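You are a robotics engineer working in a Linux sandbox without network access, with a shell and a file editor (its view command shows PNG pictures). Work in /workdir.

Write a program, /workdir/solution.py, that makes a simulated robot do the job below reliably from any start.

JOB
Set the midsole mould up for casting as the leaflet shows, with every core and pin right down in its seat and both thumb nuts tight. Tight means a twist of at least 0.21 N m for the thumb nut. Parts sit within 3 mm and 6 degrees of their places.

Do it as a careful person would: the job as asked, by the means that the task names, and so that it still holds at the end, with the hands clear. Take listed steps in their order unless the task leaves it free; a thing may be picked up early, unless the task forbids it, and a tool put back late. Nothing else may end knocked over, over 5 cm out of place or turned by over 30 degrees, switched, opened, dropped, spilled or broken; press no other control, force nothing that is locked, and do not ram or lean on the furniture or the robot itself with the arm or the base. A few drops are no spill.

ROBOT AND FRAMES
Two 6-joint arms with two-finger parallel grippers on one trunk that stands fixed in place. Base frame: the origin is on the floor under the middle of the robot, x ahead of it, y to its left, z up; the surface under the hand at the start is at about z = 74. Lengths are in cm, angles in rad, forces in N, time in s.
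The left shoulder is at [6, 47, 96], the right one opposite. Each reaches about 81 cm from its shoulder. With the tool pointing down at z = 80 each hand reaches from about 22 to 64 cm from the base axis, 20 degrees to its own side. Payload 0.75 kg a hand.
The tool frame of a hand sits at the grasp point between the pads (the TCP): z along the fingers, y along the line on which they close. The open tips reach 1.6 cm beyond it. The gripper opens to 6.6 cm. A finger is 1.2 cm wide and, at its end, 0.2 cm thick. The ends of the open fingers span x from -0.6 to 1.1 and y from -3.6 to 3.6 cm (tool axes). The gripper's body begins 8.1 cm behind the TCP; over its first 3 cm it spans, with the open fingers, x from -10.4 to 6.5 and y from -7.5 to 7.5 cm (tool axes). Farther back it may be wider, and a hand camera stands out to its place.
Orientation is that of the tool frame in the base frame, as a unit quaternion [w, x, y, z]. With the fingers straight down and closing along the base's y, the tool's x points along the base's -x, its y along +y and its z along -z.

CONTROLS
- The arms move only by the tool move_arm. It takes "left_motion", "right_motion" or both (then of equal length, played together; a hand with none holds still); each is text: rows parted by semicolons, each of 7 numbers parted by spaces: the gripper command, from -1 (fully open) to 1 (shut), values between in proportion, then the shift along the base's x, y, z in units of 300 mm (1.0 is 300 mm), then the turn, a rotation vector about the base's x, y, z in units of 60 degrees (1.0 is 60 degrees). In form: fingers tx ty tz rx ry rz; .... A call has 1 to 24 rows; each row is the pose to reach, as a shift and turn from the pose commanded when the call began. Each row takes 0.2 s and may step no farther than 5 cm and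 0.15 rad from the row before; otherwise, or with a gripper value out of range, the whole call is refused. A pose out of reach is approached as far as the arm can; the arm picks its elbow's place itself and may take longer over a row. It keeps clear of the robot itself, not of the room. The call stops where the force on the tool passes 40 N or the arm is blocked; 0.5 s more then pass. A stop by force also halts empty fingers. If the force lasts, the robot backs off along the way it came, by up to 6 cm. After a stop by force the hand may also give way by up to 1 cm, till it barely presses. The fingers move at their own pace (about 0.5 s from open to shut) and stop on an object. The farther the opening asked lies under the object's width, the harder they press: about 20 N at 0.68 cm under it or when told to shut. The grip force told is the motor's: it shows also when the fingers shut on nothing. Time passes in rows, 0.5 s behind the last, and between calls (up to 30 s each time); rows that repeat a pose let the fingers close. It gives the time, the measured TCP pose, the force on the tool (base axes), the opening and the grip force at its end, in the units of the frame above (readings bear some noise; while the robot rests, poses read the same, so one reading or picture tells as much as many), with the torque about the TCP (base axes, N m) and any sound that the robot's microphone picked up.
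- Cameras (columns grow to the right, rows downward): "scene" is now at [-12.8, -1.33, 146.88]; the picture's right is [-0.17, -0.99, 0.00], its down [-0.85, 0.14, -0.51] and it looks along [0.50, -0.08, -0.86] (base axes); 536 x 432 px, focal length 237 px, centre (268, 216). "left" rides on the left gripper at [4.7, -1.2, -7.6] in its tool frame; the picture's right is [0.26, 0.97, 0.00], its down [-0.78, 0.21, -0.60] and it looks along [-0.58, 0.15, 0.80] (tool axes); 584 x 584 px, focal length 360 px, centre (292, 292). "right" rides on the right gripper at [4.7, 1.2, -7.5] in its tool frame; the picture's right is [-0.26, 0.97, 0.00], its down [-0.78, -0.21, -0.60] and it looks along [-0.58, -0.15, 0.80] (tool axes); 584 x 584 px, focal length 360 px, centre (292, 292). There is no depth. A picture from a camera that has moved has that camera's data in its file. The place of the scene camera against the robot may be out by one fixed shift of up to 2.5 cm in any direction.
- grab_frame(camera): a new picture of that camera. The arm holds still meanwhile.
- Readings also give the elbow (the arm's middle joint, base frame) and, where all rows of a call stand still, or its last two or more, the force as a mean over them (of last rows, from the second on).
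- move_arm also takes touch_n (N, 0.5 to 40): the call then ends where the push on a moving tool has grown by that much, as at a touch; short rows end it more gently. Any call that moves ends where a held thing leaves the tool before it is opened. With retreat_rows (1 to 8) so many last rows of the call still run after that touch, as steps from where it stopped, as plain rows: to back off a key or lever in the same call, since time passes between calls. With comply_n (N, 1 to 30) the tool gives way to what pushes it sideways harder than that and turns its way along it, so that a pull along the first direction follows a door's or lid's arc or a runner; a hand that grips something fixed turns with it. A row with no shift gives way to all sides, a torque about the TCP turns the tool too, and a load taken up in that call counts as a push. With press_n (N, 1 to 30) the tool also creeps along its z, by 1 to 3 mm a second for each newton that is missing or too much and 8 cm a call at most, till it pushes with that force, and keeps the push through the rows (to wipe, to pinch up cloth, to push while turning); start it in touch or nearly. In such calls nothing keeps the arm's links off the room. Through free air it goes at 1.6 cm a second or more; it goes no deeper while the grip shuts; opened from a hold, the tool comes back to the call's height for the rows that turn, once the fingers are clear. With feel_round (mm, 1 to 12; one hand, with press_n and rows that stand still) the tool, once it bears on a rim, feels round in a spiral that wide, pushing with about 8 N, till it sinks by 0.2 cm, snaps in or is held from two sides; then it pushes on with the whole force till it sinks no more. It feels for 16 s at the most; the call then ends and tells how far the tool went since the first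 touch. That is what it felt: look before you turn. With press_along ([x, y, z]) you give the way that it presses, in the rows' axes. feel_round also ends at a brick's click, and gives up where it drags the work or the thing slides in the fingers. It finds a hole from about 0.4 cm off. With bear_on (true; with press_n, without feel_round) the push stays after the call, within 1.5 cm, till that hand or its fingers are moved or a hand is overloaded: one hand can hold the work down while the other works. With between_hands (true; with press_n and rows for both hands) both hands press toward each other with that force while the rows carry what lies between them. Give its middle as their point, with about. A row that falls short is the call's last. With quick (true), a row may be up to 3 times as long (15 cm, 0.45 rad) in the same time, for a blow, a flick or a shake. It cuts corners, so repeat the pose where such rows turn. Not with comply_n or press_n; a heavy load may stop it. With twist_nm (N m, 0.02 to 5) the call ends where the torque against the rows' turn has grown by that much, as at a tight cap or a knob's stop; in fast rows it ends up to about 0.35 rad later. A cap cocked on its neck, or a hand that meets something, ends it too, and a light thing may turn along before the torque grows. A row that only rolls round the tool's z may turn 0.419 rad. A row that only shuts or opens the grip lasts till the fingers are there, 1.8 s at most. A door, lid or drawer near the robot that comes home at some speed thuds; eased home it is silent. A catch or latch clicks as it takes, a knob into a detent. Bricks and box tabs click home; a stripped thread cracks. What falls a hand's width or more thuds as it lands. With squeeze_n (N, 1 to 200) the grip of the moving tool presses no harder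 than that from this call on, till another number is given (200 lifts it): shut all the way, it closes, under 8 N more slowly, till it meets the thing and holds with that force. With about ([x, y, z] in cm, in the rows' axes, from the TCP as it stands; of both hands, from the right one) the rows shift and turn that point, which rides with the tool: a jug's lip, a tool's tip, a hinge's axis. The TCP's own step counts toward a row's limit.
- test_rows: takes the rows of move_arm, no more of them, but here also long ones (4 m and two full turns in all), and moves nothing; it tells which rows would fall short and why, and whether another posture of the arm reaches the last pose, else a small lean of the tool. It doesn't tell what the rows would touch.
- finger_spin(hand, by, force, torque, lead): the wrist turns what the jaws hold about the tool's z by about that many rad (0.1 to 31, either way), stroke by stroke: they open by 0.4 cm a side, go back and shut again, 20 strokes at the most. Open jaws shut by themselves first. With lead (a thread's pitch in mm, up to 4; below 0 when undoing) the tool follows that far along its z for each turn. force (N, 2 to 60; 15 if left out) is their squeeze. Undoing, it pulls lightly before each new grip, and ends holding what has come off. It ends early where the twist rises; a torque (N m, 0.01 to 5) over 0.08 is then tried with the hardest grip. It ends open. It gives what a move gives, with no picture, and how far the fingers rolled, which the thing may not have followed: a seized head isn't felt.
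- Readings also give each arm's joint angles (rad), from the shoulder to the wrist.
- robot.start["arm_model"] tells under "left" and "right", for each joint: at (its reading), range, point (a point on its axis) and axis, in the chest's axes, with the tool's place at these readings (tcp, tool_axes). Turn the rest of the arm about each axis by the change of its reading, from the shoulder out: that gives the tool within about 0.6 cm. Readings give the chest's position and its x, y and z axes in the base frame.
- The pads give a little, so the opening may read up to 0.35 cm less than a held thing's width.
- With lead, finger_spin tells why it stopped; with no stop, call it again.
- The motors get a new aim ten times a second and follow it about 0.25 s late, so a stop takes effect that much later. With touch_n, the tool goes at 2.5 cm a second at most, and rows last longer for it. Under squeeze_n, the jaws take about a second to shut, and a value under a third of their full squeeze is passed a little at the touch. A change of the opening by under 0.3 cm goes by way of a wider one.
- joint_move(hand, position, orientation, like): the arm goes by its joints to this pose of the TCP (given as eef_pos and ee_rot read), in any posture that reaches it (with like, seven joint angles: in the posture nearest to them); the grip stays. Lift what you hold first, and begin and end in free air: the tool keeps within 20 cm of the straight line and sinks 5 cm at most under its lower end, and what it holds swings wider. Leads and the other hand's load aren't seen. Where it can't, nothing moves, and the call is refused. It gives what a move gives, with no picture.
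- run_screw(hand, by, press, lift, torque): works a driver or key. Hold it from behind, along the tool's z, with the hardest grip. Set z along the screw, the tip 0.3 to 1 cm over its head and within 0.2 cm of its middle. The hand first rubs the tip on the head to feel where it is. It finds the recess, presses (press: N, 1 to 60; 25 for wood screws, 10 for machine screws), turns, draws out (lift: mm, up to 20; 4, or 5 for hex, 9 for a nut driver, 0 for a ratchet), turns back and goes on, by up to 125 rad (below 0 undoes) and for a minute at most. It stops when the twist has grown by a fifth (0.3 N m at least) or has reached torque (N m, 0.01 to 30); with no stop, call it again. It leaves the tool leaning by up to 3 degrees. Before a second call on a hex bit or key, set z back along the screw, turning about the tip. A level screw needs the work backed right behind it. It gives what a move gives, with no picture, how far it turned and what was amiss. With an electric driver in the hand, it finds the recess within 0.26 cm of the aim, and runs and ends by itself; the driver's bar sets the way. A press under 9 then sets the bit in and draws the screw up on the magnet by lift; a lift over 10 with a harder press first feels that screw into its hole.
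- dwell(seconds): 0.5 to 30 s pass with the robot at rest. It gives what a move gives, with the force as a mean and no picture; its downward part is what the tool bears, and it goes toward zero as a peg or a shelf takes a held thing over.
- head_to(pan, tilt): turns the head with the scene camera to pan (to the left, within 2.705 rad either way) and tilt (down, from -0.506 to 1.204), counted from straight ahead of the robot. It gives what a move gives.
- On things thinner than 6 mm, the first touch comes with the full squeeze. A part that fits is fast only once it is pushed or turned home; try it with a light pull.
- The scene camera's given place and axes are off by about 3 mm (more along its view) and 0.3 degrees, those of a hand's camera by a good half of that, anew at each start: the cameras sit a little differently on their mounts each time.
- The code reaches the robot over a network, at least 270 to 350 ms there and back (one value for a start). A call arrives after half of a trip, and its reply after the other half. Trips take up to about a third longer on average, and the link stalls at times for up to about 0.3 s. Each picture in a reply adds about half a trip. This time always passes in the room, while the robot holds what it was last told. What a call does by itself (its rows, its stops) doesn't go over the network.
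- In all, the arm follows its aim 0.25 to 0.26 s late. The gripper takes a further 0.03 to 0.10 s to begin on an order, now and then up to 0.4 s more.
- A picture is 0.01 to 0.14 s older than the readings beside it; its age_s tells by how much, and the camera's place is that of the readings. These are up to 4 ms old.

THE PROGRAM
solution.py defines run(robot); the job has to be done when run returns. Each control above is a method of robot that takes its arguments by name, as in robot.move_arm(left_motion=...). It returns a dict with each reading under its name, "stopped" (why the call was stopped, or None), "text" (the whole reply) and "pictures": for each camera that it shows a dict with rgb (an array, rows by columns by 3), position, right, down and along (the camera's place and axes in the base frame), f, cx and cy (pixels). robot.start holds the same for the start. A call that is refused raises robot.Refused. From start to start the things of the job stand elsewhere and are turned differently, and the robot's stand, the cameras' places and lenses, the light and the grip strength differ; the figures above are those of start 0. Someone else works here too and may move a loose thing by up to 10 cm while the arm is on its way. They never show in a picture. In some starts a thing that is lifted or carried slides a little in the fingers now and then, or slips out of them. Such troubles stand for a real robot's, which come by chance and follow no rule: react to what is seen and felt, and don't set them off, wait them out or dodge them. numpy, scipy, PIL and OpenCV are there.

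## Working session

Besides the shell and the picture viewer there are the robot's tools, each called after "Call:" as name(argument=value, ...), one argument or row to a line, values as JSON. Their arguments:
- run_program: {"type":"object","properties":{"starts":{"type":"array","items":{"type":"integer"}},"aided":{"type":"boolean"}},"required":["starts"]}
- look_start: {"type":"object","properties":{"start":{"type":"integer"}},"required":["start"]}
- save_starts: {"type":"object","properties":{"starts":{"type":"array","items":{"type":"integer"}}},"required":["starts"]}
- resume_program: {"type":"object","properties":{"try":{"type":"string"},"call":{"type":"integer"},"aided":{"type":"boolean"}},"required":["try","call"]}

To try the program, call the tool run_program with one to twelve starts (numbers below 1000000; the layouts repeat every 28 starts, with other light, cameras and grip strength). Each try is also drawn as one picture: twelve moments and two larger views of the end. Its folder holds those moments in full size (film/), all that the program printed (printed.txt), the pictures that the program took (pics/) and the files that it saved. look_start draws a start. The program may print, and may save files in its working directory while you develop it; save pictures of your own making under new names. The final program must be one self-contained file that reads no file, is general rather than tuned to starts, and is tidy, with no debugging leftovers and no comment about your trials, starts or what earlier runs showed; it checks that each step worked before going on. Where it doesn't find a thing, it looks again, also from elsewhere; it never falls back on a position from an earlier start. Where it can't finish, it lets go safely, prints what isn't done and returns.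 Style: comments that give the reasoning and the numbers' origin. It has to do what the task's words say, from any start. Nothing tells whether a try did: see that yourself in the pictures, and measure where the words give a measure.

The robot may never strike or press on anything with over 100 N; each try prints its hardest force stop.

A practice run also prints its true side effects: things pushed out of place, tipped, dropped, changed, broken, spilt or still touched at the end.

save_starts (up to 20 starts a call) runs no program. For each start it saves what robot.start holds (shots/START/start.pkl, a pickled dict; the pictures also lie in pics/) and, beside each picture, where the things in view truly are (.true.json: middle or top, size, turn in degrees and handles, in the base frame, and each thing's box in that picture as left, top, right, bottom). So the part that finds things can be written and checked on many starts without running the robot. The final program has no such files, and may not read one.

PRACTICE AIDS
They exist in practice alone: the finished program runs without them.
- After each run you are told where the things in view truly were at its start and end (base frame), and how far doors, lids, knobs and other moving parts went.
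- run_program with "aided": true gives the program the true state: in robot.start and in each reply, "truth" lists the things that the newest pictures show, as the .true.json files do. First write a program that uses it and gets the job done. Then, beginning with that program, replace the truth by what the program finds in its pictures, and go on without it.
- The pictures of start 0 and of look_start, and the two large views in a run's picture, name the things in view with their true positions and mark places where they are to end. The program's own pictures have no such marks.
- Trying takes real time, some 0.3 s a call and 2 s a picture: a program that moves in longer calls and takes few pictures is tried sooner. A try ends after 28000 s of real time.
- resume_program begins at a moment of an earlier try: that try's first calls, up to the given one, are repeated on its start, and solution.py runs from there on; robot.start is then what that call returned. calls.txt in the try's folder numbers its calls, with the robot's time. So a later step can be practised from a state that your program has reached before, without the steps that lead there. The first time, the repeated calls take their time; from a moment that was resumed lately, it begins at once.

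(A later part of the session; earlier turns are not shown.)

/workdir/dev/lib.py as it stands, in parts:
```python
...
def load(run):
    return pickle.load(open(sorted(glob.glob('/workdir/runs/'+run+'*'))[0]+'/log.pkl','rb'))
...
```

```bash
cd /workdir && cat src/60_plan.py
```

```text
# ---------------------------------------------------------------- choosing how to hold and where to look from

SPARE = 1.1                 # how much wider than a part the fingers open
LEAST_SPARE = 0.45          # where there is no room for that; the hand is set to about 0.15


def tool_axes(tilt, azimuth=0.0):
    """Fingers down, leaning by tilt toward the azimuth; the camera is on the side away from it."""
    return rotm(UP * azimuth) @ rotm((0, -tilt, 0)) @ np.diag([-1.0, 1.0, -1.0])


def hand_dots(arm, opening):
    """Points on the fingers and on the rest of the hand, in the tool's frame."""
    return finger_dots(opening), arm.body


def clearance(T, dots, solids, level=-np.inf):
    """The least gap between the hand at T and some solids. The fingers aren't tested against what stays under the
    level; the body, whose shape is known less well, counts as 0.5 cm larger."""
    fingers, body = (apply(T, points) for points in dots)
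    least = 5.0
    for solid in solids:
        top = solid.points[:, 2].max()
        for points, larger in ((body, 0.5), (fingers, 0.0))[:1 + (top > level + 0.1)]:
            points = points[points[:, 2] < top + least + larger]
            if len(points):
                least = min(least, solid.gap(points).min() - larger)
    # The robot keeps its hands off its own deck, which lies behind x = 17 and under z = 88.
    deck = min(np.maximum(points[:, 0] - 16.8, points[:, 2] - 87.8).min() for points in (fingers, body))
    return min(least, deck, body[:, 2].min() - BENCH - 0.5)


class Grips:
    """Ways to hold a part: tool poses in its frame, each with the width between the pads and a cost."""

    def __init__(self, ways):
        self.poses, self.widths, self.costs = (np.array(column) for column in zip(*ways))
        self.by_ends = np.abs(self.poses[:, 2, 1]) > 0.5


def grips_for(kind):
    # The fingers close across the part's length, turned by one of these angles. An oval is so nearly round that
    # friction holds it at any angle.
    closings = {ARCH: [0, np.pi / 2], PLATE: [np.pi / 2, -np.pi / 2]}.get(
        kind, np.arange(-3, 5) * np.pi / 8 if kind.period else [0])
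    ways = []

    def add(hold, axes, width, cost, depths=(0.8, 0.5, 0.25, 0.0)):
        ways.extend((pose((*kind.body.middle[:2], hold), axes) @ pose(UP * depth - TIP), width,
                     cost + 2 * (0.8 - depth) ** 2) for depth in depths)

    for closing in closings:
        width = np.ptp(kind.body.points @ heading(closing + np.pi / 2))
        for (rank, hold), tilt in product(enumerate(kind.holds), np.arange(-36, 36) * np.pi / 36):
            add(hold, tool_axes(tilt, closing), width, 0.6 * abs(np.sin(closing)) + abs(np.sin(2 * closing)) + 0.4 * rank)
        # What has rolled up to a wall is taken by its two ends, or a pin by those of its head, over the stem.
        for end in (-1, 1) * kind.rolls:
            axes = rotm(UP * closing) @ rotm((end * np.pi / 2, 0, 0))
            add(kind.height / 2, axes, kind.height, 2.0)
            if kind is PIN:
                add(kind.body.middle[2], axes, kind.height - kind.neck, 2.0, [-0.2])
    if kind is PIN:
        # A steep hand reaches well past the axis of so short a head only across its top.
        for tilt in np.arange(5, 13) * np.pi / 36:
            add(3.3, tool_axes(tilt), kind.width, 0.4, [0.5])
    return Grips(ways)


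class Site:
    """A pose of a part, as a place where one arm takes it or leaves it. Each grip can be used in every turn that
    leaves the part looking the same."""

    def __init__(self, bench, arm, part, T, grips, rise=3.5, wanted=None):
        kind = part.kind
        self.bench, self.arm, self.part, self.T = bench, arm, part, T
        self.grips, self.turns, self.known = grips, kind.turns, {}
        self.solids = bench.solids(part)
        self.level = bench.level_under(apply(T, kind.body.middle), part)
        if kind is PLATE:
            self.solids, self.level = self.solids + [PLATE_SLAB.at(T)], T[2, 3] + PLATE_THICKNESS
        self.tools = T @ kind.turns @ grips.poses[:, None]
        upward, height = self.tools[..., 2, :3], self.tools[..., 2, 3]
        ends = height + upward @ TIP - 0.49 * np.abs(upward[..., 0])
        floor = ends - self.level - (grips.widths[:, None] / 2 + 0.9) * np.abs(upward[..., 1])
        if abs(self.level - bench.mould[2, 3] - FLOOR) < 0.01:
            # The cavity is wide enough for the fingers, so its walls don't count. They may come down to its floor,
            # since a core that is well into its pocket drops the rest of the way.
            self.level, floor = bench.mould[2, 3], floor + 0.3
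        likely = (floor > 0.28) & (upward[..., 2] < -0.45)
        if wanted is not None:
            likely &= wanted[:, None]
        tools = self.tools[likely]
        # Tilted a little with the camera low, the hand sees a part's foot and the hole under it.
        tilt = -np.arcsin(tools[:, 2, 0])
        self.costs = np.full(floor.shape, np.inf)
        q = arm.joints_for(tools)
        self.costs[likely] = (arm.strain(q) + 0.2 * arm.strain(arm.joints_for(raised(tools, rise))) +
                              np.where(tilt > 0.25, 2.0, 4.0) * (tilt - 0.25) ** 2 +
                              8 * np.maximum(0.55 - floor[likely], 0) ** 2 +
                              0.08 * np.fmax(arm.outreach(q) - arm.LIFTING_REACH, 0) * (kind is PLATE))
        if kind.rolls and abs(T[2, 2]) < 0.7:
            # A lying part is squeezed out of the fingers unless they reach past its axis.
            self.costs += 40 * np.maximum(ends - apply(T, kind.body.middle)[2] + 0.25, 0) ** 2 * ~grips.by_ends[:, None]
        for tool in part.missed:
            self.costs += 3 * (np.abs(self.tools - tool).max((-1, -2)) < 0.35)
        self.bounds = self.costs.min(1)

    def best(self, grip):
        """The cost of a grip in its best turn, that turn, and how wide the fingers may open there."""
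        if grip not in self.known:
            best = np.inf, None, None
            for spare, extra in ((SPARE, 0.0), (LEAST_SPARE, 2.5)):
                opening = self.grips.widths[grip] + spare
                dots = hand_dots(self.arm, opening)
                for turn in np.argsort(self.costs[grip]):
                    if self.costs[grip, turn] + extra >= best[0]:
                        break
                    gap = clearance(self.tools[grip, turn], dots, self.solids, self.level)
                    cost = self.costs[grip, turn] + extra + 6 * max(0.9 - gap, 0) ** 2
                    if gap > 0.1 and cost < best[0]:
                        best = cost, self.turns[turn], opening
            self.known[grip] = best
        return self.known[grip]

    def can_lift(self, grip):
        return (self.part.kind is not PLATE or
                plan_drag(self.bench, self.arm, self.part, self.T, self.tools[grip, 0]) is not None)


class Move:
    """The cheapest way for one arm to take a part from one site to another, if there is one below a limit."""

    def __init__(self, part, source, target, limit=np.inf):
        self.part, self.arm, self.cost, self.final = part, source.arm, np.inf, True
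        self.level = source.level
        grips = source.grips
        bounds = grips.costs + source.bounds + target.bounds
        for grip in np.argsort(bounds):
            if bounds[grip] >= min(self.cost, limit):
                break
            leave, leave_turn, leave_opening = target.best(grip)
            if (leave < np.inf and grips.costs[grip] + leave + source.best(grip)[0] < min(self.cost, limit) and
                    source.can_lift(grip)):
                take, self.take_turn, self.take_opening = source.best(grip)
                self.cost, self.grip, self.width = grips.costs[grip] + leave + take, grips.poses[grip], grips.widths[grip]
                self.goal, self.leave_opening = target.T @ leave_turn, leave_opening


def plan_drag(bench, arm, part, T, tool):
    """The shortest free way to slide the plate from T to where the shoulder can lift it; None if there is none."""
    solids, dots = bench.solids(part), apply(T, part.kind.dots)
    dots = dots[dots[:, 2] > T[2, 3] + 0.3]

    def gaps(way):
        return np.array([solid.gap(dots + way).min() for solid in solids])

    needed = np.minimum(gaps(0 * UP) - 0.1, 1.5)
    directions = [-heading(arm.bearing(tool[:3, 3]) + turn) for turn in (0, 0.4, -0.4, 0.8, -0.8, 1.2, -1.2)]
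    for length in np.arange(0, 15, 1.0):
        for direction in directions:
            way = length * direction
            if (arm.outreach(arm.joints_for(pose(way) @ tool)) < arm.LIFTING_REACH and
                    bench.bears(apply(T, 0.6 * PLATE_SLAB.points) + way) and
                    all((gaps(part_way * direction) > needed).all() for part_way in np.arange(length, 0, -1.5))):
                return way
    return None


def free_spots(bench, part, near):
    """Poses in which a part could lie on the open bench, spot by spot outward from a point."""
    kind, solids = part.kind, bench.solids(part)
    for spot in sorted(scattered(upright((*near, BENCH)), 21, 3.0), key=lambda T: np.linalg.norm(T[:2, 3] - near)):
        poses = []
        for rest in kind.rests:
            span = 2 * np.pi if abs(rest[2, 2]) < 0.5 else kind.period or 0.1
            for yaw in np.arange(0, span - 0.01, np.pi / 6):
                T = spot @ upright((0, 0, 0), yaw_of(bench.mould) + yaw) @ rest
                dots = apply(T, kind.dots)
                if bench.bears(dots) and min(solid.gap(dots).min() for solid in solids) > (1.8 if kind is PLATE else 3):
                    poses.append(T)
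        if poses:
            yield poses


def plan_move(bench, arms, parts, goal, rise):
    """The next move toward a goal for one of some like parts: straight there if that is handy enough, else to a spot
    on the bench where either hand can take it in another way."""
    grips = grips_for(parts[0].kind)
    best, least, ends = None, np.inf, []
    for part in parts:
        sources = [Site(bench, arm, part, part.T, grips) for arm in arms]
        targets = [Site(bench, arm, part, goal, grips, rise) for arm in arms]
        ends += [(part, source, target) for source in sources for target in targets
                 if source.bounds.min() + target.bounds.min() < np.inf]
        # What lies against something may be propped up by 15 degrees, which hardly shows in the fingers. Laid on the
        # open bench, it settles flat.
        dots = apply(part.T, part.kind.dots)
        risk = 8 * (abs(part.T[2, 2]) < 0.7 and min(solid.gap(dots).min() for solid in bench.solids(part)) < 0.5)
        for source, target in zip(sources, targets):
            move = Move(part, source, target, least - risk)
            if move.cost < np.inf:
                best, least = move, move.cost + risk
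    # Setting a part down and taking it again is only worth it where it spares much awkwardness.
    extra = 4
    for part, source, target in sorted(ends, key=lambda end: end[1].bounds.min() + end[2].bounds.min()):
        # Each arm works most easily about 27 cm ahead of its shoulder and as far inward.
        near = np.mean([site.arm.chain.shoulder[:2] * (1, 0.43) + (27, 0) for site in (source, target)], axis=0)
        for count, poses in zip(range(10), free_spots(bench, part, near)):
            if source.bounds.min() + target.bounds.min() + extra >= least or (count >= 3 and least < np.inf):
                break
            for T in poses:
                first = Move(part, source, Site(bench, source.arm, part, T, grips, wanted=source.bounds < np.inf),
                             least - extra - target.bounds.min())
                if first.cost < np.inf:
                    second = Move(part, Site(bench, target.arm, part, T, grips, wanted=target.bounds < np.inf), target,
                                  least - extra - first.cost)
                    if second.cost < np.inf:
                        best, least, first.final = first, first.cost + second.cost + extra, False
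    return best


def plan_turn(bench, arm, goal, rise):
    """The turn of a goal that best suits the hold that the hand has on its part, and how wide the fingers may open
    there. The goal is None if no turn will do."""
    hold = Grips([(inv(arm.held), arm.width + 0.15, 0.0)])
    _, turn, opening = Site(bench, arm, arm.load, goal, hold, rise).best(0)
    return (None, None) if turn is None else (goal @ turn, opening)


def plan_aside(bench, arm):
    """Where the part in the hand can be put down on the bench, with the grip that it has."""
    part, dots = arm.load, hand_dots(arm, arm.width + SPARE)
    for poses in free_spots(bench, part, arm.chain.shoulder[:2] * (1, 0.55) + (30, 0)):
        poses = (np.array(poses)[:, None] @ part.kind.turns).reshape(-1, 4, 4)
        tools = poses @ inv(arm.held)
        costs = arm.strain(arm.joints_for(tools)) + 3 * (1 + tools[:, 2, 2])
        for k in np.argsort(costs)[:np.isfinite(costs).sum()]:
            if apply(tools[k], dots[0])[:, 2].min() > BENCH and clearance(tools[k], dots, bench.solids(part)) > 0.5:
                return poses[k]
    raise Missing(f"there is no room to put the {part.kind.name} down")


def plan_stroke(bench, arm, nut, centre, opening):
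    """A cost, the tool's pose at the beginning of a clockwise stroke on a nut that is down, and the stroke's angle.
    The nut has eight flats, so a stroke is a whole number of eighths."""
    dots, solids, choices = hand_dots(arm, opening), bench.solids(nut), []
    for eighths in (4, 3, 2, 1):
        span = eighths * np.pi / 4
        for tilt in np.arange(0, 1.0, 0.05):
            for middle in arm.bearing(centre) + np.arange(-1.2, 1.21, 0.1):
                # The fingers' ends stay 0.45 over the plate and reach a little past the stud.
                T = pose(centre + UP * (0.55 + 0.25 * np.sin(tilt) + 0.35 * np.cos(tilt)),
                         tool_axes(tilt, middle + span / 2)) @ pose(0.35 * UP - TIP)
                poses = swung(T, centre, np.linspace(0.1, -span - 0.25, 9))
                strain = arm.strain(arm.joints_for(np.array([poses, raised(poses, THREAD + 0.3)])))
                choices.append((strain.max() + 3 * tilt ** 2 + 4 / eighths, T, span, poses))
    for cost, T, span, poses in sorted(choices, key=lambda choice: choice[0]):
        if cost < np.inf and all(clearance(P, dots, solids, centre[2]) > 0.45 for P in poses):
            return cost, T, span
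    return np.inf, None, None


def viewpoint(bench, arm, point, distance, slant=0.8, side=0.0):
    """A cost and a tool pose from which the hand's camera sees a point. The line of sight should lean by slant from
    the vertical and be turned by side from the arm's own bearing."""
    solids, dots, choices = bench.solids(), hand_dots(arm, arm.FULL_WIDTH), []
    for tilt in np.arange(-0.2, 0.9, 0.15):
        for turn in np.arange(-1.5, 1.6, 0.25):
            axes = tool_axes(tilt, arm.bearing(point) + turn)
            for lower in (0.0, 0.25, 0.45):
                sight = axes @ rotm((0, lower, 0)) @ arm.mount[:3, 2]
                for further in (1.0, 1.12, 1.3, 1.6):
                    choices.append((pose(point - further * distance * sight - axes @ arm.mount[:3, 3], axes),
                                    12 * (np.arccos(-sight[2]) - slant) ** 2 + 3 * (turn - side) ** 2 + lower +
                                    4 * (further - 1)))
    poses, costs = (np.array(column) for column in zip(*choices))
    costs += arm.strain(arm.joints_for(poses))
    blocks = [solid for solid in solids if solid.gap(point) > 0.8]
    for k in np.argsort(costs)[:np.isfinite(costs).sum()]:
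        eye = apply(poses[k], arm.mount[:3, 3])
        if (apply(poses[k], dots[0])[:, 2].min() > BENCH + 3 and not any(solid.hides(point, eye, 0.6) for solid in blocks) and
                clearance(poses[k], dots, solids) > (1.5 if arm.calibrated else 4.5)):
            return costs[k], poses[k]
    return np.inf, None


def plan_way(bench, arm, goal):
    """Joint values up, across and down to a tool pose. The way is as low as is safe, so that a part that slips
    doesn't fall far."""
    here, solids = arm.tool, bench.solids(arm.load)
    fingers, body = hand_dots(arm, max(arm.width, arm.opening))
    if arm.load is not None:
        fingers = np.vstack([fingers, apply(arm.held, arm.load.kind.dots)])
    step = 3.0 if arm.load is None else 2.2

    def free(poses, margin):
        return all(clearance(T, (fingers, body), solids) > margin for T in poses)

    def lifted(T, height, back):
        """T at that height, and at least so far back toward the shoulder as the arm's length asks for."""
        for way in np.arange(back, 15, 1.0):
            P = pose(UP * max(height - T[2, 3], 0) - way * heading(arm.bearing(T[:3, 3]))) @ T
            if arm.joints_for(P)[2] > 0.45:
                slope = (between(T, P, share) for share in np.linspace(0.2, 1, 5))
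                return P if not way or free(slope, min(clearance(T, (fingers, body), solids) - 0.1, 1.4)) else None
        return None

    for back in (0, 5, 10):
        for height in min(here[2, 3], goal[2, 3]) + np.arange(0, 24, 1.5):
            start, end = lifted(here, height, back), lifted(goal, height, back)
            if start is None or end is None:
                continue
            across = arm.arc(start, end, step)
            poses = [start] + [arm.tool_at(q) for q in across]
            if all(apply(T, fingers)[:, 2].min() > BENCH + 2.5 for T in poses) and free(poses, 1.4):
                # The arm follows 0.25 s late; a row's wait at each corner keeps it from cutting them.
                up = [] if apart(start, here) < 0.2 else [arm.line(here, start, 1.5), arm.joints_for(start)]
                down = [] if apart(end, goal) < 0.01 else [across[-1], arm.line(end, goal, 1.5)]
                return np.vstack(up + [across] + down)
    raise Setback("no free way")
```

```bash
cd /workdir && sed -n 1,246p src/70_hands.py
```

```text
# ---------------------------------------------------------------- handling

class Hands:
    """What the two hands can do at the bench. One works at a time; the other waits by its shoulder."""

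    def __init__(self, robot):
        self.robot, self.bench = robot, Bench()
        self.arms = [Arm(robot, "right"), Arm(robot, "left")]
        self.landmark = mould_edges         # the plate's edges take over once it is on
        self.seen = np.eye(4)               # how the mould was off its known pose in the last picture

    # ---- getting about

    def go(self, T):
        arm, path = self.arm, plan_way(self.bench, self.arm, T)
        arm.parked = False
        arm.follow(path, 2)
        arm.check_load()
        if np.abs(arm.q - path[-1]).max() > 0.15:
            raise Setback(f"the {arm.side} arm didn't get where it was sent")

    def park(self, arm):
        """Beside the bench, the hand hides nothing from the head and is out of the other's way."""
        if not arm.parked:
            shoulder = arm.chain.shoulder
            T = pose(shoulder + (21, -3 * np.sign(shoulder[1]), 3), tool_axes(0))
            arm.follow(arm.arc(arm.tool, T, 3.5) if self.bench.rack is None else plan_way(self.bench, arm, T), 2)
            arm.parked = True

    def use(self, arm):
        for other in self.arms:
            if other is not arm:
                self.park(other)
        self.arm = arm
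        if not arm.calibrated:
            self.calibrate()

    def views_of(self, point, distance, ways):
        """Pictures of a point, one for each slant and side that a hand can get to, by the hand that does so best."""
        for slant, side in ways:
            choices = [(*viewpoint(self.bench, arm, point, distance, slant, side), arm) for arm in self.arms]
            _, T, arm = min(choices, key=lambda choice: choice[0] + 1.5 * (choice[2] is not self.arm))
            if T is not None and not arm.calibrated:
                self.use(arm)
                yield from self.views_of(point, distance, [(slant, side)])
            elif T is not None:
                self.use(arm)
                arm.opening = arm.FULL_WIDTH
                try:
                    self.go(T)
                except Setback:
                    continue
                yield self.sight()

    # ---- seeing

    def overview(self, pan=-0.15, tilt=0.8):
        for arm in self.arms:
            self.park(arm)
        self.robot.head_to(pan=pan, tilt=tilt)
        return View(self.robot.grab_frame(camera="scene")["pictures"]["scene"])

    def calibrate(self):
        """Three pictures of the mould, in unlike postures, tell the joints' errors."""
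        arm, bench = self.arm, self.bench
        inward, good = -np.sign(arm.chain.shoulder[1]), 0
        arm.opening = arm.FULL_WIDTH
        for distance, slant, side in ((26, 0.7, 0.0), (18, 0.9, 0.6), (18, 1.1, -0.6), (22, 0.5, -0.3), (22, 1.0, 0.3)):
            # The plate's handle may hide the mould's middle.
            aims = (viewpoint(bench, arm, apply(bench.mould, (x, 0, 0)), distance, slant, side * inward) for x in (0, 6, -6))
            T = next((T for _, T in aims if T is not None), None)
            if T is None:
                continue
            self.go(T)
            view = arm.look()
            if not arm.mounted:
                arm.measure_mount(view)
            view.blocked_by(self.clutter())
            # From the head, the mould's two ends are hard to tell apart.
            unsure = not good and not any(other.calibrated for other in self.arms)
            poses = [bench.mould, bench.mould @ upright((0, 0, 0), np.pi)][:1 + unsure]
            fit, T = max(((view.find(self.landmark, T, arm.doubt(view, T), 0.03 if good else 0.14), T) for T in poses),
                         key=lambda pair: pair[0].count)
            if fit.share > 0.55 and fit.count > 60:
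                bench.mould, good = T, good + 1
                arm.learn(view, fit, T)
            if good >= 3 and arm.mounted:
                arm.calibrated = True
                return
        raise Setback(f"the {arm.side} camera can't make out the mould")

    def clutter(self):
        """The parts that may hide the edges of the mould and the rack."""
        covered = self.landmark is not mould_edges
        return [hull for part in self.bench.parts if not (part.kind is PLATE and covered) for hull in part.hulls]

    def anchor(self, view, shape, T, loose=np.zeros((6, 6))):
        """Finds a thing that is bolted down in a picture, and learns from it where the hand is."""
        cov = self.arm.doubt(view, T) + loose
        fit = view.fit(shape, T, cov)
        if fit.in_sight > 45 and fit.share < 0.7:
            # Farther off, a long edge may lock onto its neighbour, so such a fit has to be clearly better.
            wide = view.find(shape, T, 4 * cov, 0.06)
            fit = wide if wide.share > max(fit.share + 0.15, 0.62) else fit
        if fit.share < 0.55 or fit.count < 25:
            return None
        self.arm.learn(view, fit, T, loose)
        return fit.T

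    def sight(self):
        """A picture from the hand, with its pose trued by the mould or the rack, and the part in the fingers found."""
        arm, bench = self.arm, self.bench
        view = arm.look()
        if arm.load is not None:
            arm.load.T = arm.tool @ arm.held
        view.blocked_by(self.clutter())
        T = self.anchor(view, self.landmark, bench.mould)
        self.seen = np.eye(4) if T is None else T @ inv(bench.mould)
        if T is None and apart(view.camera, bench.rack) < 35 and bench.rack_known:
            T = self.anchor(view, rack_edges, bench.rack, spread(0.15, 0.15, 0.03, 0.001, 0.001, 0.003))
            if T is not None:
                bench.move_rack(levelled(T, bench.rack[2, 3]))
        if arm.load is not None:
            self.see_load(view)
        return view

    def see_rack(self):
        bench = self.bench
        for view in self.views_of(bench.rack[:3, 3], 22, [(0.8, 0.0), (0.6, 0.6), (1.0, -0.6)]):
            view.blocked_by([])
            loose = spread(1, 1, 0.03, 0.001, 0.001, 0.03)
            fit = view.find(rack_edges, bench.rack, self.arm.doubt(view, bench.rack) + loose, 0.1)
            if fit.share > 0.55 and fit.count > 40:
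                self.arm.learn(view, fit, bench.rack, loose)
                bench.move_rack(levelled(fit.T, bench.rack[2, 3]))
                bench.rack_known = True
                bench.notice(view)
                return
        raise Setback("the rack can't be made out")

    def see_load(self, view):
        arm, kind = self.arm, self.arm.load.kind
        view.blocked_by([solid for solid in self.bench.solids(arm.load, MOULD_PIECES) if solid.radius > 5])
        tool = view.camera @ inv(arm.mount)
        fit, slid = view.in_fingers(kind, tool, arm.gripped)
        if fit.share < 0.35:
            raise Setback(f"the {kind.name} doesn't show in the fingers")
        arm.held, arm.load.T = inv(tool) @ fit.T, fit.T
        if slid:
            arm.gripped = arm.held

    # ---- taking and leaving

    def make_sure(self, view, part, fitted):
        """Goes on only if a loose part has been fitted where it was, and its colour shows there too. Bare steel is
        easily overlooked, so such a part is kept in mind for another look."""
        if not fitted and part.kind is GUIDE:
            part.doubt()
        elif not fitted:
            self.bench.parts.remove(part)
        self.bench.notice(view)
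        if not fitted or part not in self.bench.parts:
            raise Lost(part.middle, f"the {part.kind.name} isn't where it was")

    def take(self, move):
        self.use(move.arm)
        arm, bench, part, kind = self.arm, self.bench, move.part, move.part.kind
        part.T = part.T @ move.take_turn
        planned = part.T
        rise = apply(part.T, kind.body.points)[:, 2].max() + 1.5 - apply(part.T @ move.grip, TIP)[2]
        arm.opening = move.take_opening
        self.go(raised(part.T @ move.grip, rise))
        for _ in range(3):
            view = self.sight()
            self.make_sure(view, part, bench.measure(view, part, arm.doubt(view, part.T), 0.8 if part.racked else 1.2))
            aim = part.T @ move.grip
            if apart(part.T, planned) > 1.0 or clearance(aim, hand_dots(arm, arm.opening), bench.solids(part), move.level) < 0:
                part.yaw_doubt = 0.3
                raise Setback(f"the {kind.name} calls for another grip")
            miss = untwist(inv(raised(aim, rise)) @ arm.tool)
            if np.linalg.norm(miss[:3]) < 1.0 and np.linalg.norm(miss[3:]) < 0.04:
                break
            arm.slide(raised(aim, rise))
        tip = apply(aim, TIP)
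        arm.shift(TIP, tip + UP * (rise - 0.4), tip)
        arm.settle(TIP, tip, 0.1, 3)
        there = np.linalg.norm(apply(arm.tool, TIP) - tip) < 0.45
        if there:
            arm.grip(0)
        # The pads give by about 0.15; the nut's flats and corners differ by 0.2.
        if not there or not -0.45 < arm.width - move.width < 0.2:
            part.missed.append(aim)
            part.doubt()
            self.let_go(part, move.take_opening)
            raise Setback(f"the fingers didn't close on the {kind.name}")
        held = inv(arm.tool) @ part.T
        held[1, 3] -= (apply(held, kind.body.middle) - apply(inv(move.grip), kind.body.middle))[1]
        arm.load, arm.held, arm.gripped, arm.load_width = part, held, held, arm.width
        lift = max(2.0, bench.level_under(part.middle, part) + 1.5 - apply(part.T, kind.dots)[:, 2].min())
        part.loose = part.racked = False
        if arm.overloaded:
            way = plan_drag(bench, arm, part, part.T, arm.tool)
            if way is None:
                raise Setback("the cover plate lies too far out to be lifted")
            arm.follow(arm.line(arm.tool, pose(way) @ arm.tool, 0.7), 2)
        # The plate's weight bends the arm down by about 1 cm.
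        arm.shift(TIP, apply(arm.tool, TIP) + UP * (lift + (kind is PLATE)))
        arm.check_load()
        self.sight()

    def let_go(self, part=None, opening=None):
        """Opens the fingers and lifts them clear of the part that they were on."""
        arm = self.arm
        if arm.load is not None:
            part, arm.load = arm.load, None
            part.T, part.loose, part.yaw_doubt = arm.tool @ arm.held, True, 0.1
        top = apply(arm.tool, TIP)[2] + 1.0 if part is None else apply(part.T, part.kind.points)[:, 2].max()
        arm.grip(opening or arm.opening or min(arm.width + SPARE, arm.FULL_WIDTH))
        arm.shift(TIP, np.r_[apply(arm.tool, TIP)[:2], max(top + 1.8, apply(arm.tool, TIP)[2])])

    def hover(self, goal, offset):
        """Turns the part in the hand true, at an offset from its goal. Gives the goal as the last picture shows it."""
        arm = self.arm
        for _ in range(4):
            self.sight()
            target = self.seen @ goal
            turn = rotv(target[:3, :3].T @ arm.load.T[:3, :3])
            if not arm.load.kind.period:
                target = target @ upright((0, 0, 0), turn[2])
                turn[2] = 0
            if np.linalg.norm(turn) < (0.012 if arm.load.kind is PLATE else 0.025):
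                break
            arm.slide(pose(offset) @ target @ inv(arm.held))
        return target

    def lay(self, goal, opening=None):
        arm, part = self.arm, self.arm.load
        self.go(raised(goal, 1.8) @ inv(arm.held))
        self.hover(goal, 1.8 * UP)
        arm.shift(arm.held[:3, 3], goal[:3, 3] - 0.35 * UP, step=0.25, bear=True)
        self.let_go(part, opening)
        part.T = pose((*part.T[:2, 3], goal[2, 3]), goal[:3, :3])
```

```bash
cd /workdir && cat > dev/q2.py <<'E'
exec(open('/workdir/dev/lib.py').read())
L=load('032_start29')
ns=[]
for n,e in enumerate(L[:765]):
    T=e['out'].get('truth'); T=T['things'] if isinstance(T,dict) else T
    if any(t['name']=='sprue bush' for t in T or []): ns.append(n)
print(ns)
for n,e in enumerate(L[:765]):
    p=e['out'].get('right_eef_pos')
    if p and np.hypot(p[0]-30.2,p[1]+37)<10: print(n,p,e['out']['t'])
print(L[760]['kw'], L[760]['out']['text'][-600:])
E
python3 dev/q2.py | cut -c1-2500
```

```text
[0, 1, 2, 3, 4, 5, 14, 15, 16, 17, 18, 72, 73, 217, 218, 219, 220, 221, 222, 223, 224, 225, 226, 227, 228, 229, 230, 231, 232, 233, 234, 235, 236, 237, 238, 239, 240, 241, 242, 243, 244, 245, 246, 247, 248, 249, 250, 251, 252, 253, 254, 255, 256, 257, 258, 259, 260, 261, 262, 263, 264, 265, 266, 267, 268, 269, 270, 271, 272, 273, 274, 275, 276, 277, 278, 279, 280, 281, 282, 283, 284, 285, 286, 287, 288, 289, 290, 291, 292, 293, 294, 295, 296, 297, 298, 299, 300, 301, 302, 303, 304, 305, 306, 307, 308, 309, 310, 311, 312, 313, 314, 315, 316, 317, 318, 319, 320, 321, 322, 323, 324, 325, 326, 327, 328, 329, 330, 331, 332, 333, 334, 335, 336, 337, 338, 339, 340, 341, 342, 343, 344, 345, 346, 347, 348, 349, 350, 351, 352, 353, 354, 355, 356, 357, 358, 359, 360, 361, 362, 363, 364, 365, 366, 367, 368, 369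, 370, 371, 372, 373, 374, 375, 376, 377, 378, 379, 380, 381, 382, 383, 384, 385, 386, 387, 388, 389, 390, 391, 392, 393, 394, 395, 396, 397, 398, 399, 400, 401, 402, 403, 404, 405, 406, 407, 408, 409, 410, 411, 412, 413, 414, 415, 416, 417, 418, 419, 420, 421, 762, 763, 764]
0 [32.02, -46.4, 108.02] 0.0
1 [27.1, -44.0, 99.14] 2.4
2 [27.01, -43.99, 99.07] 7.7
3 [27.0, -43.99, 99.06] 9.1
13 [35.82, -34.58, 78.15] 41.5
15 [35.75, -34.95, 76.56] 44.6
16 [35.74, -34.74, 76.48] 46.1
17 [35.75, -34.7, 76.49] 47.8
18 [36.05, -34.58, 78.8] 50.0
216 [24.73, -37.72, 81.55] 499.5
218 [24.07, -44.07, 99.35] 505.0
219 [24.1, -44.05, 99.46] 510.7
220 [24.1, -44.05, 99.48] 512.2
222 [24.13, -44.04, 99.53] 515.9
224 [24.14, -44.04, 99.55] 518.9
226 [24.16, -44.04, 99.58] 524.1
228 [24.17, -44.04, 99.6] 530.5
230 [24.17, -44.05, 99.61] 533.2
232 [24.17, -44.05, 99.62] 536.3
233 [24.17, -44.05, 99.62] 537.8
234 [24.17, -44.05, 99.63] 539.2
235 [24.17, -44.05, 99.63] 540.7
236 [24.17, -44.05, 99.63] 542.4
237 [24.16, -44.08, 99.64] 544.7
239 [24.16, -44.08, 99.65] 550.2
241 [24.16, -44.08, 99.65] 552.8
242 [24.16, -44.08, 99.65] 554.3
243 [24.16, -44.08, 99.65] 556.8
244 [24.16, -44.09, 99.66] 561.2
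245 [24.16, -44.09, 99.66] 562.7
246 [24.16, -44.09, 99.66] 565.2
247 [24.16, -44.09, 99.66] 572.5
249 [24.16, -44.09, 99.67] 575.3
250 [24.16, -44.09, 99.67] 576.7
251 [24.16, -44.09, 99.67] 578.4
252 [24.16, -44.09, 99.67] 584.1
253 [24.16, -44.09, 99.67] 585.5
254 [24.16, -44.09, 99.67] 589.6
255 [24.16, -44.09, 99.67] 591.3
256 [24.16, -44.09, 99.67] 593.0
257 [24.16, -44.09, 99.67] 598.6
258 [24.16, -44.09, 99.67] 600.1
259 [24.16, -44.09, 99.67] 604.2
260 [24.16, -44.09, 99.67] 605.9
261 [24.16, -44.09, 99.67] 607.5
262 [24.16, -44.09, 99.68] 613.2
263 [24.16, -44.09, 99.68] 614.6
264 [24.15, -44.09, 99.68] 618.7
265 [24.16, -44.09, 99.68] 620.4
266 [24.16, -44.09, 99.68] 622.0
267 [24.16, -44.09, 99.68] 628.1
268 [24.15, -44.09, 99.68] 629.6
269 [24.15, -44.09, 99.68] 633.6
271 [24.15, -44.09, 99.68] 636.1
272 [24.15, -44.09, 99.68] 637.8
273 [24.16, -44.09, 99.68] 643.5
274 [24.15, -44.09, 99.68] 645.0
275 [24.15, -44.1, 99.68] 649.1
276 [24.15, -44.1, 99.68] 650.7
277 [24.15, -44.1, 99.68] 652.4
278 [24.15, -44.1, 99.68] 658.1
279 [24.15, -44.1, 99.68] 659.5
280 [24.15, -44.1, 99.68] 663.6
281 [24.15, -44.1, 99.68] 665.3
282 [24.15, -44.1, 99.68] 666.8
283 [24.15, -44.1, 99.68] 668.2
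284 [24.15, -44.1, 99.68] 669.9
285 [24.15, -44.1, 99.68] 676.0
286 [24.15, -44.1, 99.68] 677.4
287 [24.15, -44.1, 99.68] 681.5
288 [24.15, -44.1, 99.68] 683.2
289 [24.15, -44.1, 99.68] 684.8
290 [24.15, -44.1, 99.68] 690.9
291 [24.15, -44.1, 99.68] 692.4
292 [24.15, -44.1, 99.68] 696.4
294 [24.15, -44.1, 99.68] 698.9
295 [24.15, -44.1, 99.68] 700.5
296 [24.15, -44.1, 99.68] 706.4
297 [24.15, -44.1, 99.68] 707.9
298 [24.15, -44.1, 99.68] 712.0
299 [24.15, -44.1, 99.68] 713.6
300 [24.15, -44.1, 99.68] 715.1
301 [24.15, -44.1, 99.68] 716.8
302 [24.15, -44.1, 99.68] 722.4
303 [24.15, -44.1, 99.68] 723.9
304 [24.15, -44.1, 99.68] 728.0
305 [24.15, -44.1, 99.68] 729.6
306 [24.15, -44.1, 99.68] 731.1
307 [24.15, -44.1, 99.68] 732.8
308 [24.15, -44.1, 99.68] 738.9
309 [24.15, -44.1, 99.68] 740.3
310 [24.15, -44.1, 99.68] 744.4
311 [24.15, -44.1, 99.68] 745.9
312 [24.15, -44.1, 99.68] 747.5
313 [24.15, -44.1, 99.68] 754.0
314 [24.15, -44.1, 99.68] 755.5
315 [24.15, -44.1, 99.68] 759.6
317 [24.15, -44.1, 99.68] 762.1
318 [24.15, -44.1, 99.68] 763.6
319 [24.15, -44.1, 99.68] 765.2
320 [24.15, -44.1, 99.68] 770.5
321 [24.15, -44.1, 99.68] 772.0
322 [24.15, -44.1, 99.68] 776.2
323 [24.15, -44.1, 99.68] 777.8
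324 [24.15, -44.1, 99.68] 779.3
325 [24.15, -44.1, 99.68] 780.8
326 [24.15, -44.1, 99.68] 782.4
327 [24.15, -44.1, 99.68] 787.7
328 [24.15, -44.1, 99.68] 789.1
329 [24.15, -44.1, 99.68] 793.2
330 [24.15, -44.1, 99.68] 794.9
331 [24.15, -44.1, 99.68] 796.4
332 [24.15, -44.1, 99.68] 798.0
333 [24.15, -44.1, 99.68] 803.7
334 [24.15, -44.1, 99.68] 805.2
335 [24.15, -44.1, 99.68] 809.2
336 [24.15, -44.1, 99.68] 810.9
337 [24.15, -44.1, 99.68] 812.4
338 [24.15, -44.1, 99.68] 814.0
339 [24.15, -44.1, 99.68] 819.7
340 [24.15, -44.1, 99.68] 821.2
341 [24.15, -44.1, 99.68] 825.3
343 [24.15, -44.1, 99.68] 827.9
344 [24.15, -44.1, 99.68] 829.4
345 [24.15, -44.1, 99.68] 831.1
346 [24.15, -44.1, 99.68] 836.7
347 [24.15, -44.1, 99.68] 838.2
348 [24.15, -44.1, 99.68] 842.4
349 [24.15, -44.1, 99.68] 844.0
350 [24.15, -44.1, 99.68] 845.5
351 [24.15, -44.1, 99.68] 847.2
352 [24.15, -44.1, 99.68] 853.3
353 [24.15, -44.1, 99.68] 854.7
354 [24.15, -44.1, 99.68] 858.8
355 [24.15, -44.1, 99.68] 860.3
356 [24.15, -44.1, 99.68] 862.3
357 [24.15, -44.1, 99.68] 867.2
358 [24.15, -44.1, 99.68] 868.7
359 [24.15, -44.1, 99.68] 872.8
360 [24.15, -44.1, 99.68] 874.4
361 [24.15, -44.1, 99.68] 875.9
362 [24.15, -44.1, 99.68] 877.6
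363 [24.15, -44.1, 99.68] 882.8
364 [24.15, -44.1, 99.68] 884.3
365 [24.15, -44.1, 99.68] 888.4
367 [24.15, -44.1, 99.68] 891.0
368 [24.15, -44.1, 99.68] 892.5
369 [24.15, -44.1, 99.68] 894.0
370 [24.15, -44.1, 99.68] 895.6
371 [24.15, -44.1, 99.68] 897.5
372 [24.15, -44.1, 99.68] 899.4
373 [24.15, -44.1, 99.68] 901.2
374 [24.15, -44.1, 99.68] 903.1
375 [24.15, -44.1, 99.68] 904.8
376 [24.15, -44.1, 99.68] 906.2
377 [24.15, -44.1, 99.68] 910.3
378 [24.15, -44.1, 99.68] 911.8
379 [24.15, -44.1, 99.68] 913.2
380 [24.15, -44.1, 99.68] 914.9
381 [24.15, -44.1, 99.68] 916.8
382 [24.15, -44.1, 99.68] 918.7
383 [24.15, -44.1, 99.68] 920.5
384 [24.15, -44.1, 99.68] 922.4
385 [24.15, -44.1, 99.68] 924.1
386 [24.15, -44.1, 99.68] 925.5
387 [24.15, -44.1, 99.68] 929.6
388 [24.15, -44.1, 99.68] 931.3
389 [24.15, -44.1, 99.68] 932.7
390 [24.15, -44.1, 99.68] 934.2
391 [24.15, -44.1, 99.68] 935.9
392 [24.15, -44.1, 99.68] 937.7
393 [24.15, -44.1, 99.68] 939.6
394 [24.15, -44.1, 99.68] 941.5
395 [24.15, -44.1, 99.68] 943.3
396 [24.15, -44.1, 99.68] 945.0
397 [24.15, -44.1, 99.68] 946.5
398 [24.15, -44.1, 99.68] 950.5
399 [24.15, -44.1, 99.68] 952.2
400 [24.15, -44.1, 99.68] 953.9
401 [24.15, -44.1, 99.68] 955.6
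402 [24.15, -44.1, 99.68] 957.4
403 [24.15, -44.1, 99.68] 958.9
404 [24.15, -44.1, 99.68] 961.4
406 [24.15, -44.1, 99.68] 967.2
408 [24.15, -44.1, 99.68] 970.6
409 [24.15, -44.1, 99.68] 972.3
410 [24.15, -44.1, 99.68] 974.6
412 [24.15, -44.1, 99.68] 981.3
413 [24.15, -44.1, 99.68] 982.8
415 [24.15, -44.1, 99.68] 986.2
416 [24.15, -44.1, 99.68] 987.6
417 [24.15, -44.1, 99.68] 990.1
418 [24.16, -44.1, 99.68] 996.0
419 [24.15, -44.1, 99.68] 997.5
760 [30.34, -36.9, 79.61] 1758.5
761 [30.33, -36.9, 79.6] 1759.6
763 [30.3, -36.91, 79.58] 1763.1
764 [30.61, -36.83, 82.78] 1765.6
{'right_motion': '-0.000000 0.001964 0.001664 0.019398 0.001496 -0.001797 -0.000139; -0.000000 0.001964 0.001664 0.019398 0.001496 -0.001797 -0.000139; -0.000000 -0.003109 -0.037277 0.005180 -0.007674 0.005678 0.041504; -0.000000 -0.009671 -0.079963 0.004116 -0.020731 0.008774 0.104589; -0.000000 -0.024356 -0.150746 0.002291 -0.040106 0.014204 0.209648; -0.000000 -0.043685 -0.220798 0.000404 -0.056518 0.019691 0.314566; -0.000000 -0.067589 -0.289804 -0.001543 -0.070013 0.024918 0.419296; -0.000000 -0.095980 -0.357450 -0.003549 -0.080664 0.029578 0.523789; -0.000000 -0.128746 -0.423432 -0.005608 -0.088569 0.033379 0.627996; -0.000000 -0.165755 -0.487454 -0.007716 -0.093850 0.036041 0.731864; -0.000000 -0.206856 -0.549231 -0.009868 -0.096648 0.037299 0.835341; -0.000000 -0.251878 -0.608490 -0.012060 -0.097126 0.036905 0.938375; -0.000000 -0.300631 -0.664968 -0.014284 -0.095466 0.034628 1.040911; -0.000000 -0.352910 -0.718418 -0.016536 -0.091865 0.030256 1.142896; -0.000000 -0.408491 -0.768608 -0.018810 -0.086537 0.023595 1.244275; -0.000000 -0.467136 -0.815322 -0.021101 -0.079709 0.014471 1.344993; -0.000000 -0.503689 -0.841599 -0.022482 -0.074991 0.007749 1.405084; -0.000000 -0.528591 -0.858362 -0.023405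 -0.071620 0.002729 1.444996; -0.000000 -0.528591 -0.858362 -0.023405 -0.071620 0.002729 1.444996; -0.000000 -0.541340 -0.861924 -0.088578 -0.056052 0.032656 1.446789; -0.000000 -0.541918 -0.861885 -0.125776 -0.055700 0.032563 1.447500; -0.000000 -0.542487 -0.861857 -0.162968 -0.055361 0.032495 1.448177; -0.000000 -0.543046 -0.861848 -0.200156 -0.055043 0.032463 1.448816; -0.000000 -0.543046 -0.861848 -0.200156 -0.055043 0.032463 1.448816'} e: 0.0
left_joint angles: [0.134, -0.552, 0.0, 2.29, 0.051, 1.368, 0.07]
left_elbow: [-4.49, 48.4, 124.71]
right_eef_pos: [30.34, -36.9, 79.61]
right_ee_rot: [-0.036, 0.913, -0.398, -0.075]
right_ft_force: [0.3, -1.5, 2.9]
right_ft_torque: [-0.04, 0.13, 0.04]
right_width: 3.28
right_gripper_force: 0.1
right_joint angles: [0.281, 0.18, 0.0, 2.386, 0.244, 0.661, -2.238]
right_elbow: [16.8, -43.9, 124.5]
right joints allow a turn about the tool's z of: [5.236, -0.698]
chest position: [-0.0, 0.0, 96.01]
chest axes: [[1.0, 0.0, 0.0], [0.0, 1.0, 0.0], [0.0, 0.0, 1.0]]
head pan, tilt: [-0.148, 0.799]
```

```bash
cd /workdir && cat dev/rp.py; cat src/20_shapes.py; sed -n 1,116p src/00_head.py | head -70
```

```text
"""rp.py RUN [N]: offline replay"""
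import sys,os; os.chdir('/tmp'); exec(compile(open('/workdir/solution.py').read(),'/workdir/solution.py','exec'))
_S['echo']=len(sys.argv)>3
try: _job(Spy(None,(sys.argv[1],int(sys.argv[2]) if sys.argv[2:] else None)))
except EndOfLog: print('end of log')
except AssertionError as e: print('diverged',e)


# ---------------------------------------------------------------- the things of the job
# Sizes were measured on the things themselves, in pictures from several sides.

BENCH = 74.0                # height of the bench top

# The mould's frame lies in the middle of its top face, with x toward the toe. So does the plate's, once it is on.
MOULD_HEIGHT = 3.8
FLOOR = -0.8                # of the cavity
PLATE_THICKNESS = 0.8
GUIDE_HOLES = [(-7.8, 3.9), (8.2, -3.9), (-7.8, -3.9)]
PIN_HOLES = [(-5.0, 1.79), (0.6, 2.16), (4.7, 2.53), (-5.0, -1.94), (0.6, -2.41), (4.7, -2.33)]
STUDS = [(-11.6, 0.0), (11.6, 0.0)]
HEEL_SEAT, BALL_SEAT, ARCH_SEAT, SPRUE_HOLE = (-5.2, 0.0), (2.9, 0.0), (-1.4, -0.2), (6.6, 0.3)
CAVITY = CubicSpline(np.arange(22), [
    (-7.99, -0.01), (-7.51, 1.47), (-6.44, 2.3), (-5.21, 2.3), (-3.01, 2.05), (-1.01, 2.1), (0.46, 2.5), (2.3, 2.95),
    (4.49, 2.95), (6.31, 2.7), (7.68, 1.95), (7.98, 0.3), (7.56, -1.23), (6.54, -2.4), (4.99, -2.9), (3.0, -3.13),
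    (1.0, -3.04), (-1.5, -2.73), (-4.0, -2.56), (-5.81, -2.47), (-7.35, -1.72), (-7.99, -0.01)], bc_type="periodic")
CAVITY_OUTLINE = CAVITY(np.arange(0, 21, 0.25)).astype(np.float32)

MOULD_BLOCK = box((-13.5, 13.5), (-5.5, 5.5), (-3.0, 0.0))
MOULD_BASE = box((-15.5, 15.5), (-6.5, 6.5), (-MOULD_HEIGHT, -3.0))
# The block again, as a floor and four walls, for what it hides.
MOULD_PIECES = ([box((-13.5, 13.5), (-5.5, 5.5), (-3.0, FLOOR))] +
                [box(x, (-5.5, 5.5), (FLOOR, 0.0)) for x in ((-13.5, -7.9), (7.9, 13.5))] +
                [Solid([(x, y, z) for x, inner in ((-8, heel), (8, toe)) for y in (inner, outer) for z in (FLOOR, 0.0)])
                 for heel, toe, outer in ((2.0, 3.0, 5.5), (-2.3, -3.3, -5.5))])
STUD_SOLIDS = [lathe([(0.42, 0.0), (0.42, 2.0)], sides=10).at(pose((x, y, 0))) for x, y in STUDS]
PLATE_SLAB = box((-13.2, 13.2), (-5.2, 5.2), (0.0, PLATE_THICKNESS))
PLATE_HANDLE = box((-2.5, -1.1), (-2.4, 2.4), (PLATE_THICKNESS, 3.2))


def cavity_rim():
    """The rim on the side of -y; the other side looks much like the floor behind it."""
    marks = np.arange(10.5, 22.0, 0.25)
    along = unit(CAVITY(marks, 1))
    zero = np.zeros(len(marks))
    return edges(np.c_[CAVITY(marks), zero], np.c_[along, zero], np.c_[-along[:, 1], along[:, 0], zero], weight=0.3)


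MOULD_TOP = np.vstack([frame((-13.5, 13.5), (-5.5, 5.5), 0, 0.45, -1), cavity_rim()] +
                      [ring(x, y, 0, 0.62, count=24) for x, y in GUIDE_HOLES])
MOULD_FLOOR = np.vstack([ring(x, y, FLOOR, 0.285, count=12) for x, y in PIN_HOLES] +
                        [ring(*HEEL_SEAT, FLOOR, 1.34, 1.14, 28), ring(*BALL_SEAT, FLOOR, 1.545, 1.44, 28),
                         frame((-2.75, -0.05), (-0.95, 0.55), FLOOR, 0.35)])
MOULD_FOOT = frame((-13.5, 13.5), (-5.5, 5.5), -3.0, 0.9, -1, weight=0.4)
PLATE_TOP = edges_at(pose(UP * PLATE_THICKNESS), np.vstack(
    [frame((-13.2, 13.2), (-5.2, 5.2), 0, 0.45, -1), ring(*SPRUE_HOLE, 0, 0.53),
     ring(*HEEL_SEAT, 0, 1.44, 1.24, 28), ring(*BALL_SEAT, 0, 1.635, 1.535, 28)] +
    [ring(x, y, 0, 0.635, count=24) for x, y in GUIDE_HOLES] + [ring(x, y, 0, 0.31, count=12) for x, y in PIN_HOLES] +
    [ring(x, y, 0, 0.47) for x, y in STUDS]))
HANDLE_FOOT = frame((-2.4, -1.2), (-2.4, 2.4), PLATE_THICKNESS, 0.5, weight=0.5)
HANDLE_TOP = frame((-2.4, -1.2), (-2.4, 2.4), 3.2, 0.5, weight=0.5)

# The leaflet is an A3 board that leans back on a prop. Its frame lies in the middle of its lower edge, with y behind.
LEAFLET_WEDGE = Solid([(x, y, z) for x in (-21, 21) for y, z in ((0, 0), (13.5, 27.5), (19.3, 0))])
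LEAFLET_EDGES = np.vstack([line((-21, 0, 0), (21, 0, 0), UP, 40),
                           line((-21, 13.5, 27.5), (21, 13.5, 27.5), -UP, 20, weight=0.5)] +
                          [line((x, 0, 0), (x, 13.5, 27.5), (-x, 0, 0), 20) for x in (-21, 21)])


def mould_edges(eye):
    floor = MOULD_FLOOR[:, :3]
    passing = floor + (eye - floor) * (FLOOR / (FLOOR - eye[2]))
    clear = [cv2.pointPolygonTest(CAVITY_OUTLINE, (float(x), float(y)), True) > 0.12 for x, y, _ in passing]
    return unhidden(np.vstack([MOULD_TOP, MOULD_FLOOR[clear], facing(MOULD_FOOT, eye, -2.0)]), eye, STUD_SOLIDS)


# ---------------------------------------------------------------- the gripper, in its tool frame

def finger_edges(width):
    """The edges of the two black fingers that show against the bench from the hand's camera."""
    tables = []
    for side in (-1, 1):
        def corner(x, out, z):
            return x, side * (width / 2 + out), z
        tables += [line(corner(-0.157, 0.02, 1.6), corner(-1.8, 0.473, -3.0), (0, -side, 0), 30),
                   line(corner(0.809, 0.315, 1.6), corner(1.449, 1.604, -1.5), (0, side, 0), 20),
                   line(corner(-0.06, 0.02, 1.6), corner(0.71, 0.02, 1.6), (0, 0, 1), 8)]
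    return np.vstack(tables)


# Sections of a finger: z, least x, most x, and how far its inner and outer face lie beyond the opening.
FINGER = np.array([(1.6, -0.16, 0.81, 0.0, 0.32), (0.0, -0.75, 1.2, 0.1, 1.0), (-3.0, -1.8, 1.9, 0.3, 2.1),
                   (-5.7, -2.9, 3.2, 0.6, 2.4), (-8.1, -2.2, 2.2, 0.6, 2.4)])
TIP = np.array([0.33, 0.0, 1.6])            # midway between the fingers' ends


def finger_corners(sections, width, side):
    return [(x, side * (width / 2 + out), z) for z, low, high, inner, outer in sections
            for x in (low, (low + high) / 2, high) for out in (inner, outer)]


def finger_solids(width):
    return [Solid(finger_corners(piece, width, side)) for side in (-1, 1) for piece in (FINGER[:3], FINGER[2:])]


def finger_dots(width):
    sections = np.vstack([np.linspace(a, b, 5)[:-1] for a, b in zip(FINGER, FINGER[1:])])
    return np.array(finger_corners(sections, width, -1) + finger_corners(sections, width, 1))


def body_solids(camera_side):
    """The rail, the camera, the motor's housing and the wrist."""
    return [box((-2.5, 2.5), (-7.5, 7.5), (-10.2, -8.0)),
            box((2.5, 6.7), (1.2 * camera_side - 2.6, 1.2 * camera_side + 2.6), (-10.5, -7.0)),
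            box((-10.5, -2.5), (-3.2, 3.2), (-14.0, -9.6)),
            box((-3.5, 3.5), (-3.8, 3.8), (-23.0, -10.0))]
"""Sets the midsole mould up for casting, in the order of its leaflet.

Lengths are in cm and angles in rad. A pose is a 4 x 4 matrix; a twist is a shift and a rotation vector.
"""
from contextlib import suppress
from itertools import product

import cv2
import numpy as np
from scipy.interpolate import CubicSpline
from scipy.spatial import ConvexHull
from scipy.spatial.transform import Rotation


class Setback(Exception):
    """A step didn't go as planned. The job then looks again and tries anew."""


class Lost(Setback):
    """A part is no longer at the place where it was."""

    def __init__(self, place, message):
        super().__init__(message)
        self.place = place


class Missing(Setback):
    """Trying anew wouldn't help."""


# ---------------------------------------------------------------- poses

UP = np.array([0.0, 0.0, 1.0])


def unit(v):
    v = np.asarray(v, float)
    return v / np.maximum(np.linalg.norm(v, axis=-1, keepdims=True), 1e-9)


def rotm(vector):
    return cv2.Rodrigues(np.array(vector, float))[0]


def rotv(matrix):
    return Rotation.from_matrix(matrix).as_rotvec()


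def wrap(angle, period=2 * np.pi):
    return (angle + period / 2) % period - period / 2


def pose(place=(0, 0, 0), rotation=np.eye(3)):
    T = np.eye(4)
    T[:3, :3], T[:3, 3] = rotation, place
    return T


def upright(place, yaw=0.0):
    return pose(place, rotm(UP * yaw))


def inv(T):
    return pose(-T[:3, :3].T @ T[:3, 3], T[:3, :3].T)


def apply(T, points):
    return np.asarray(points, float) @ T[:3, :3].T + T[:3, 3]
```

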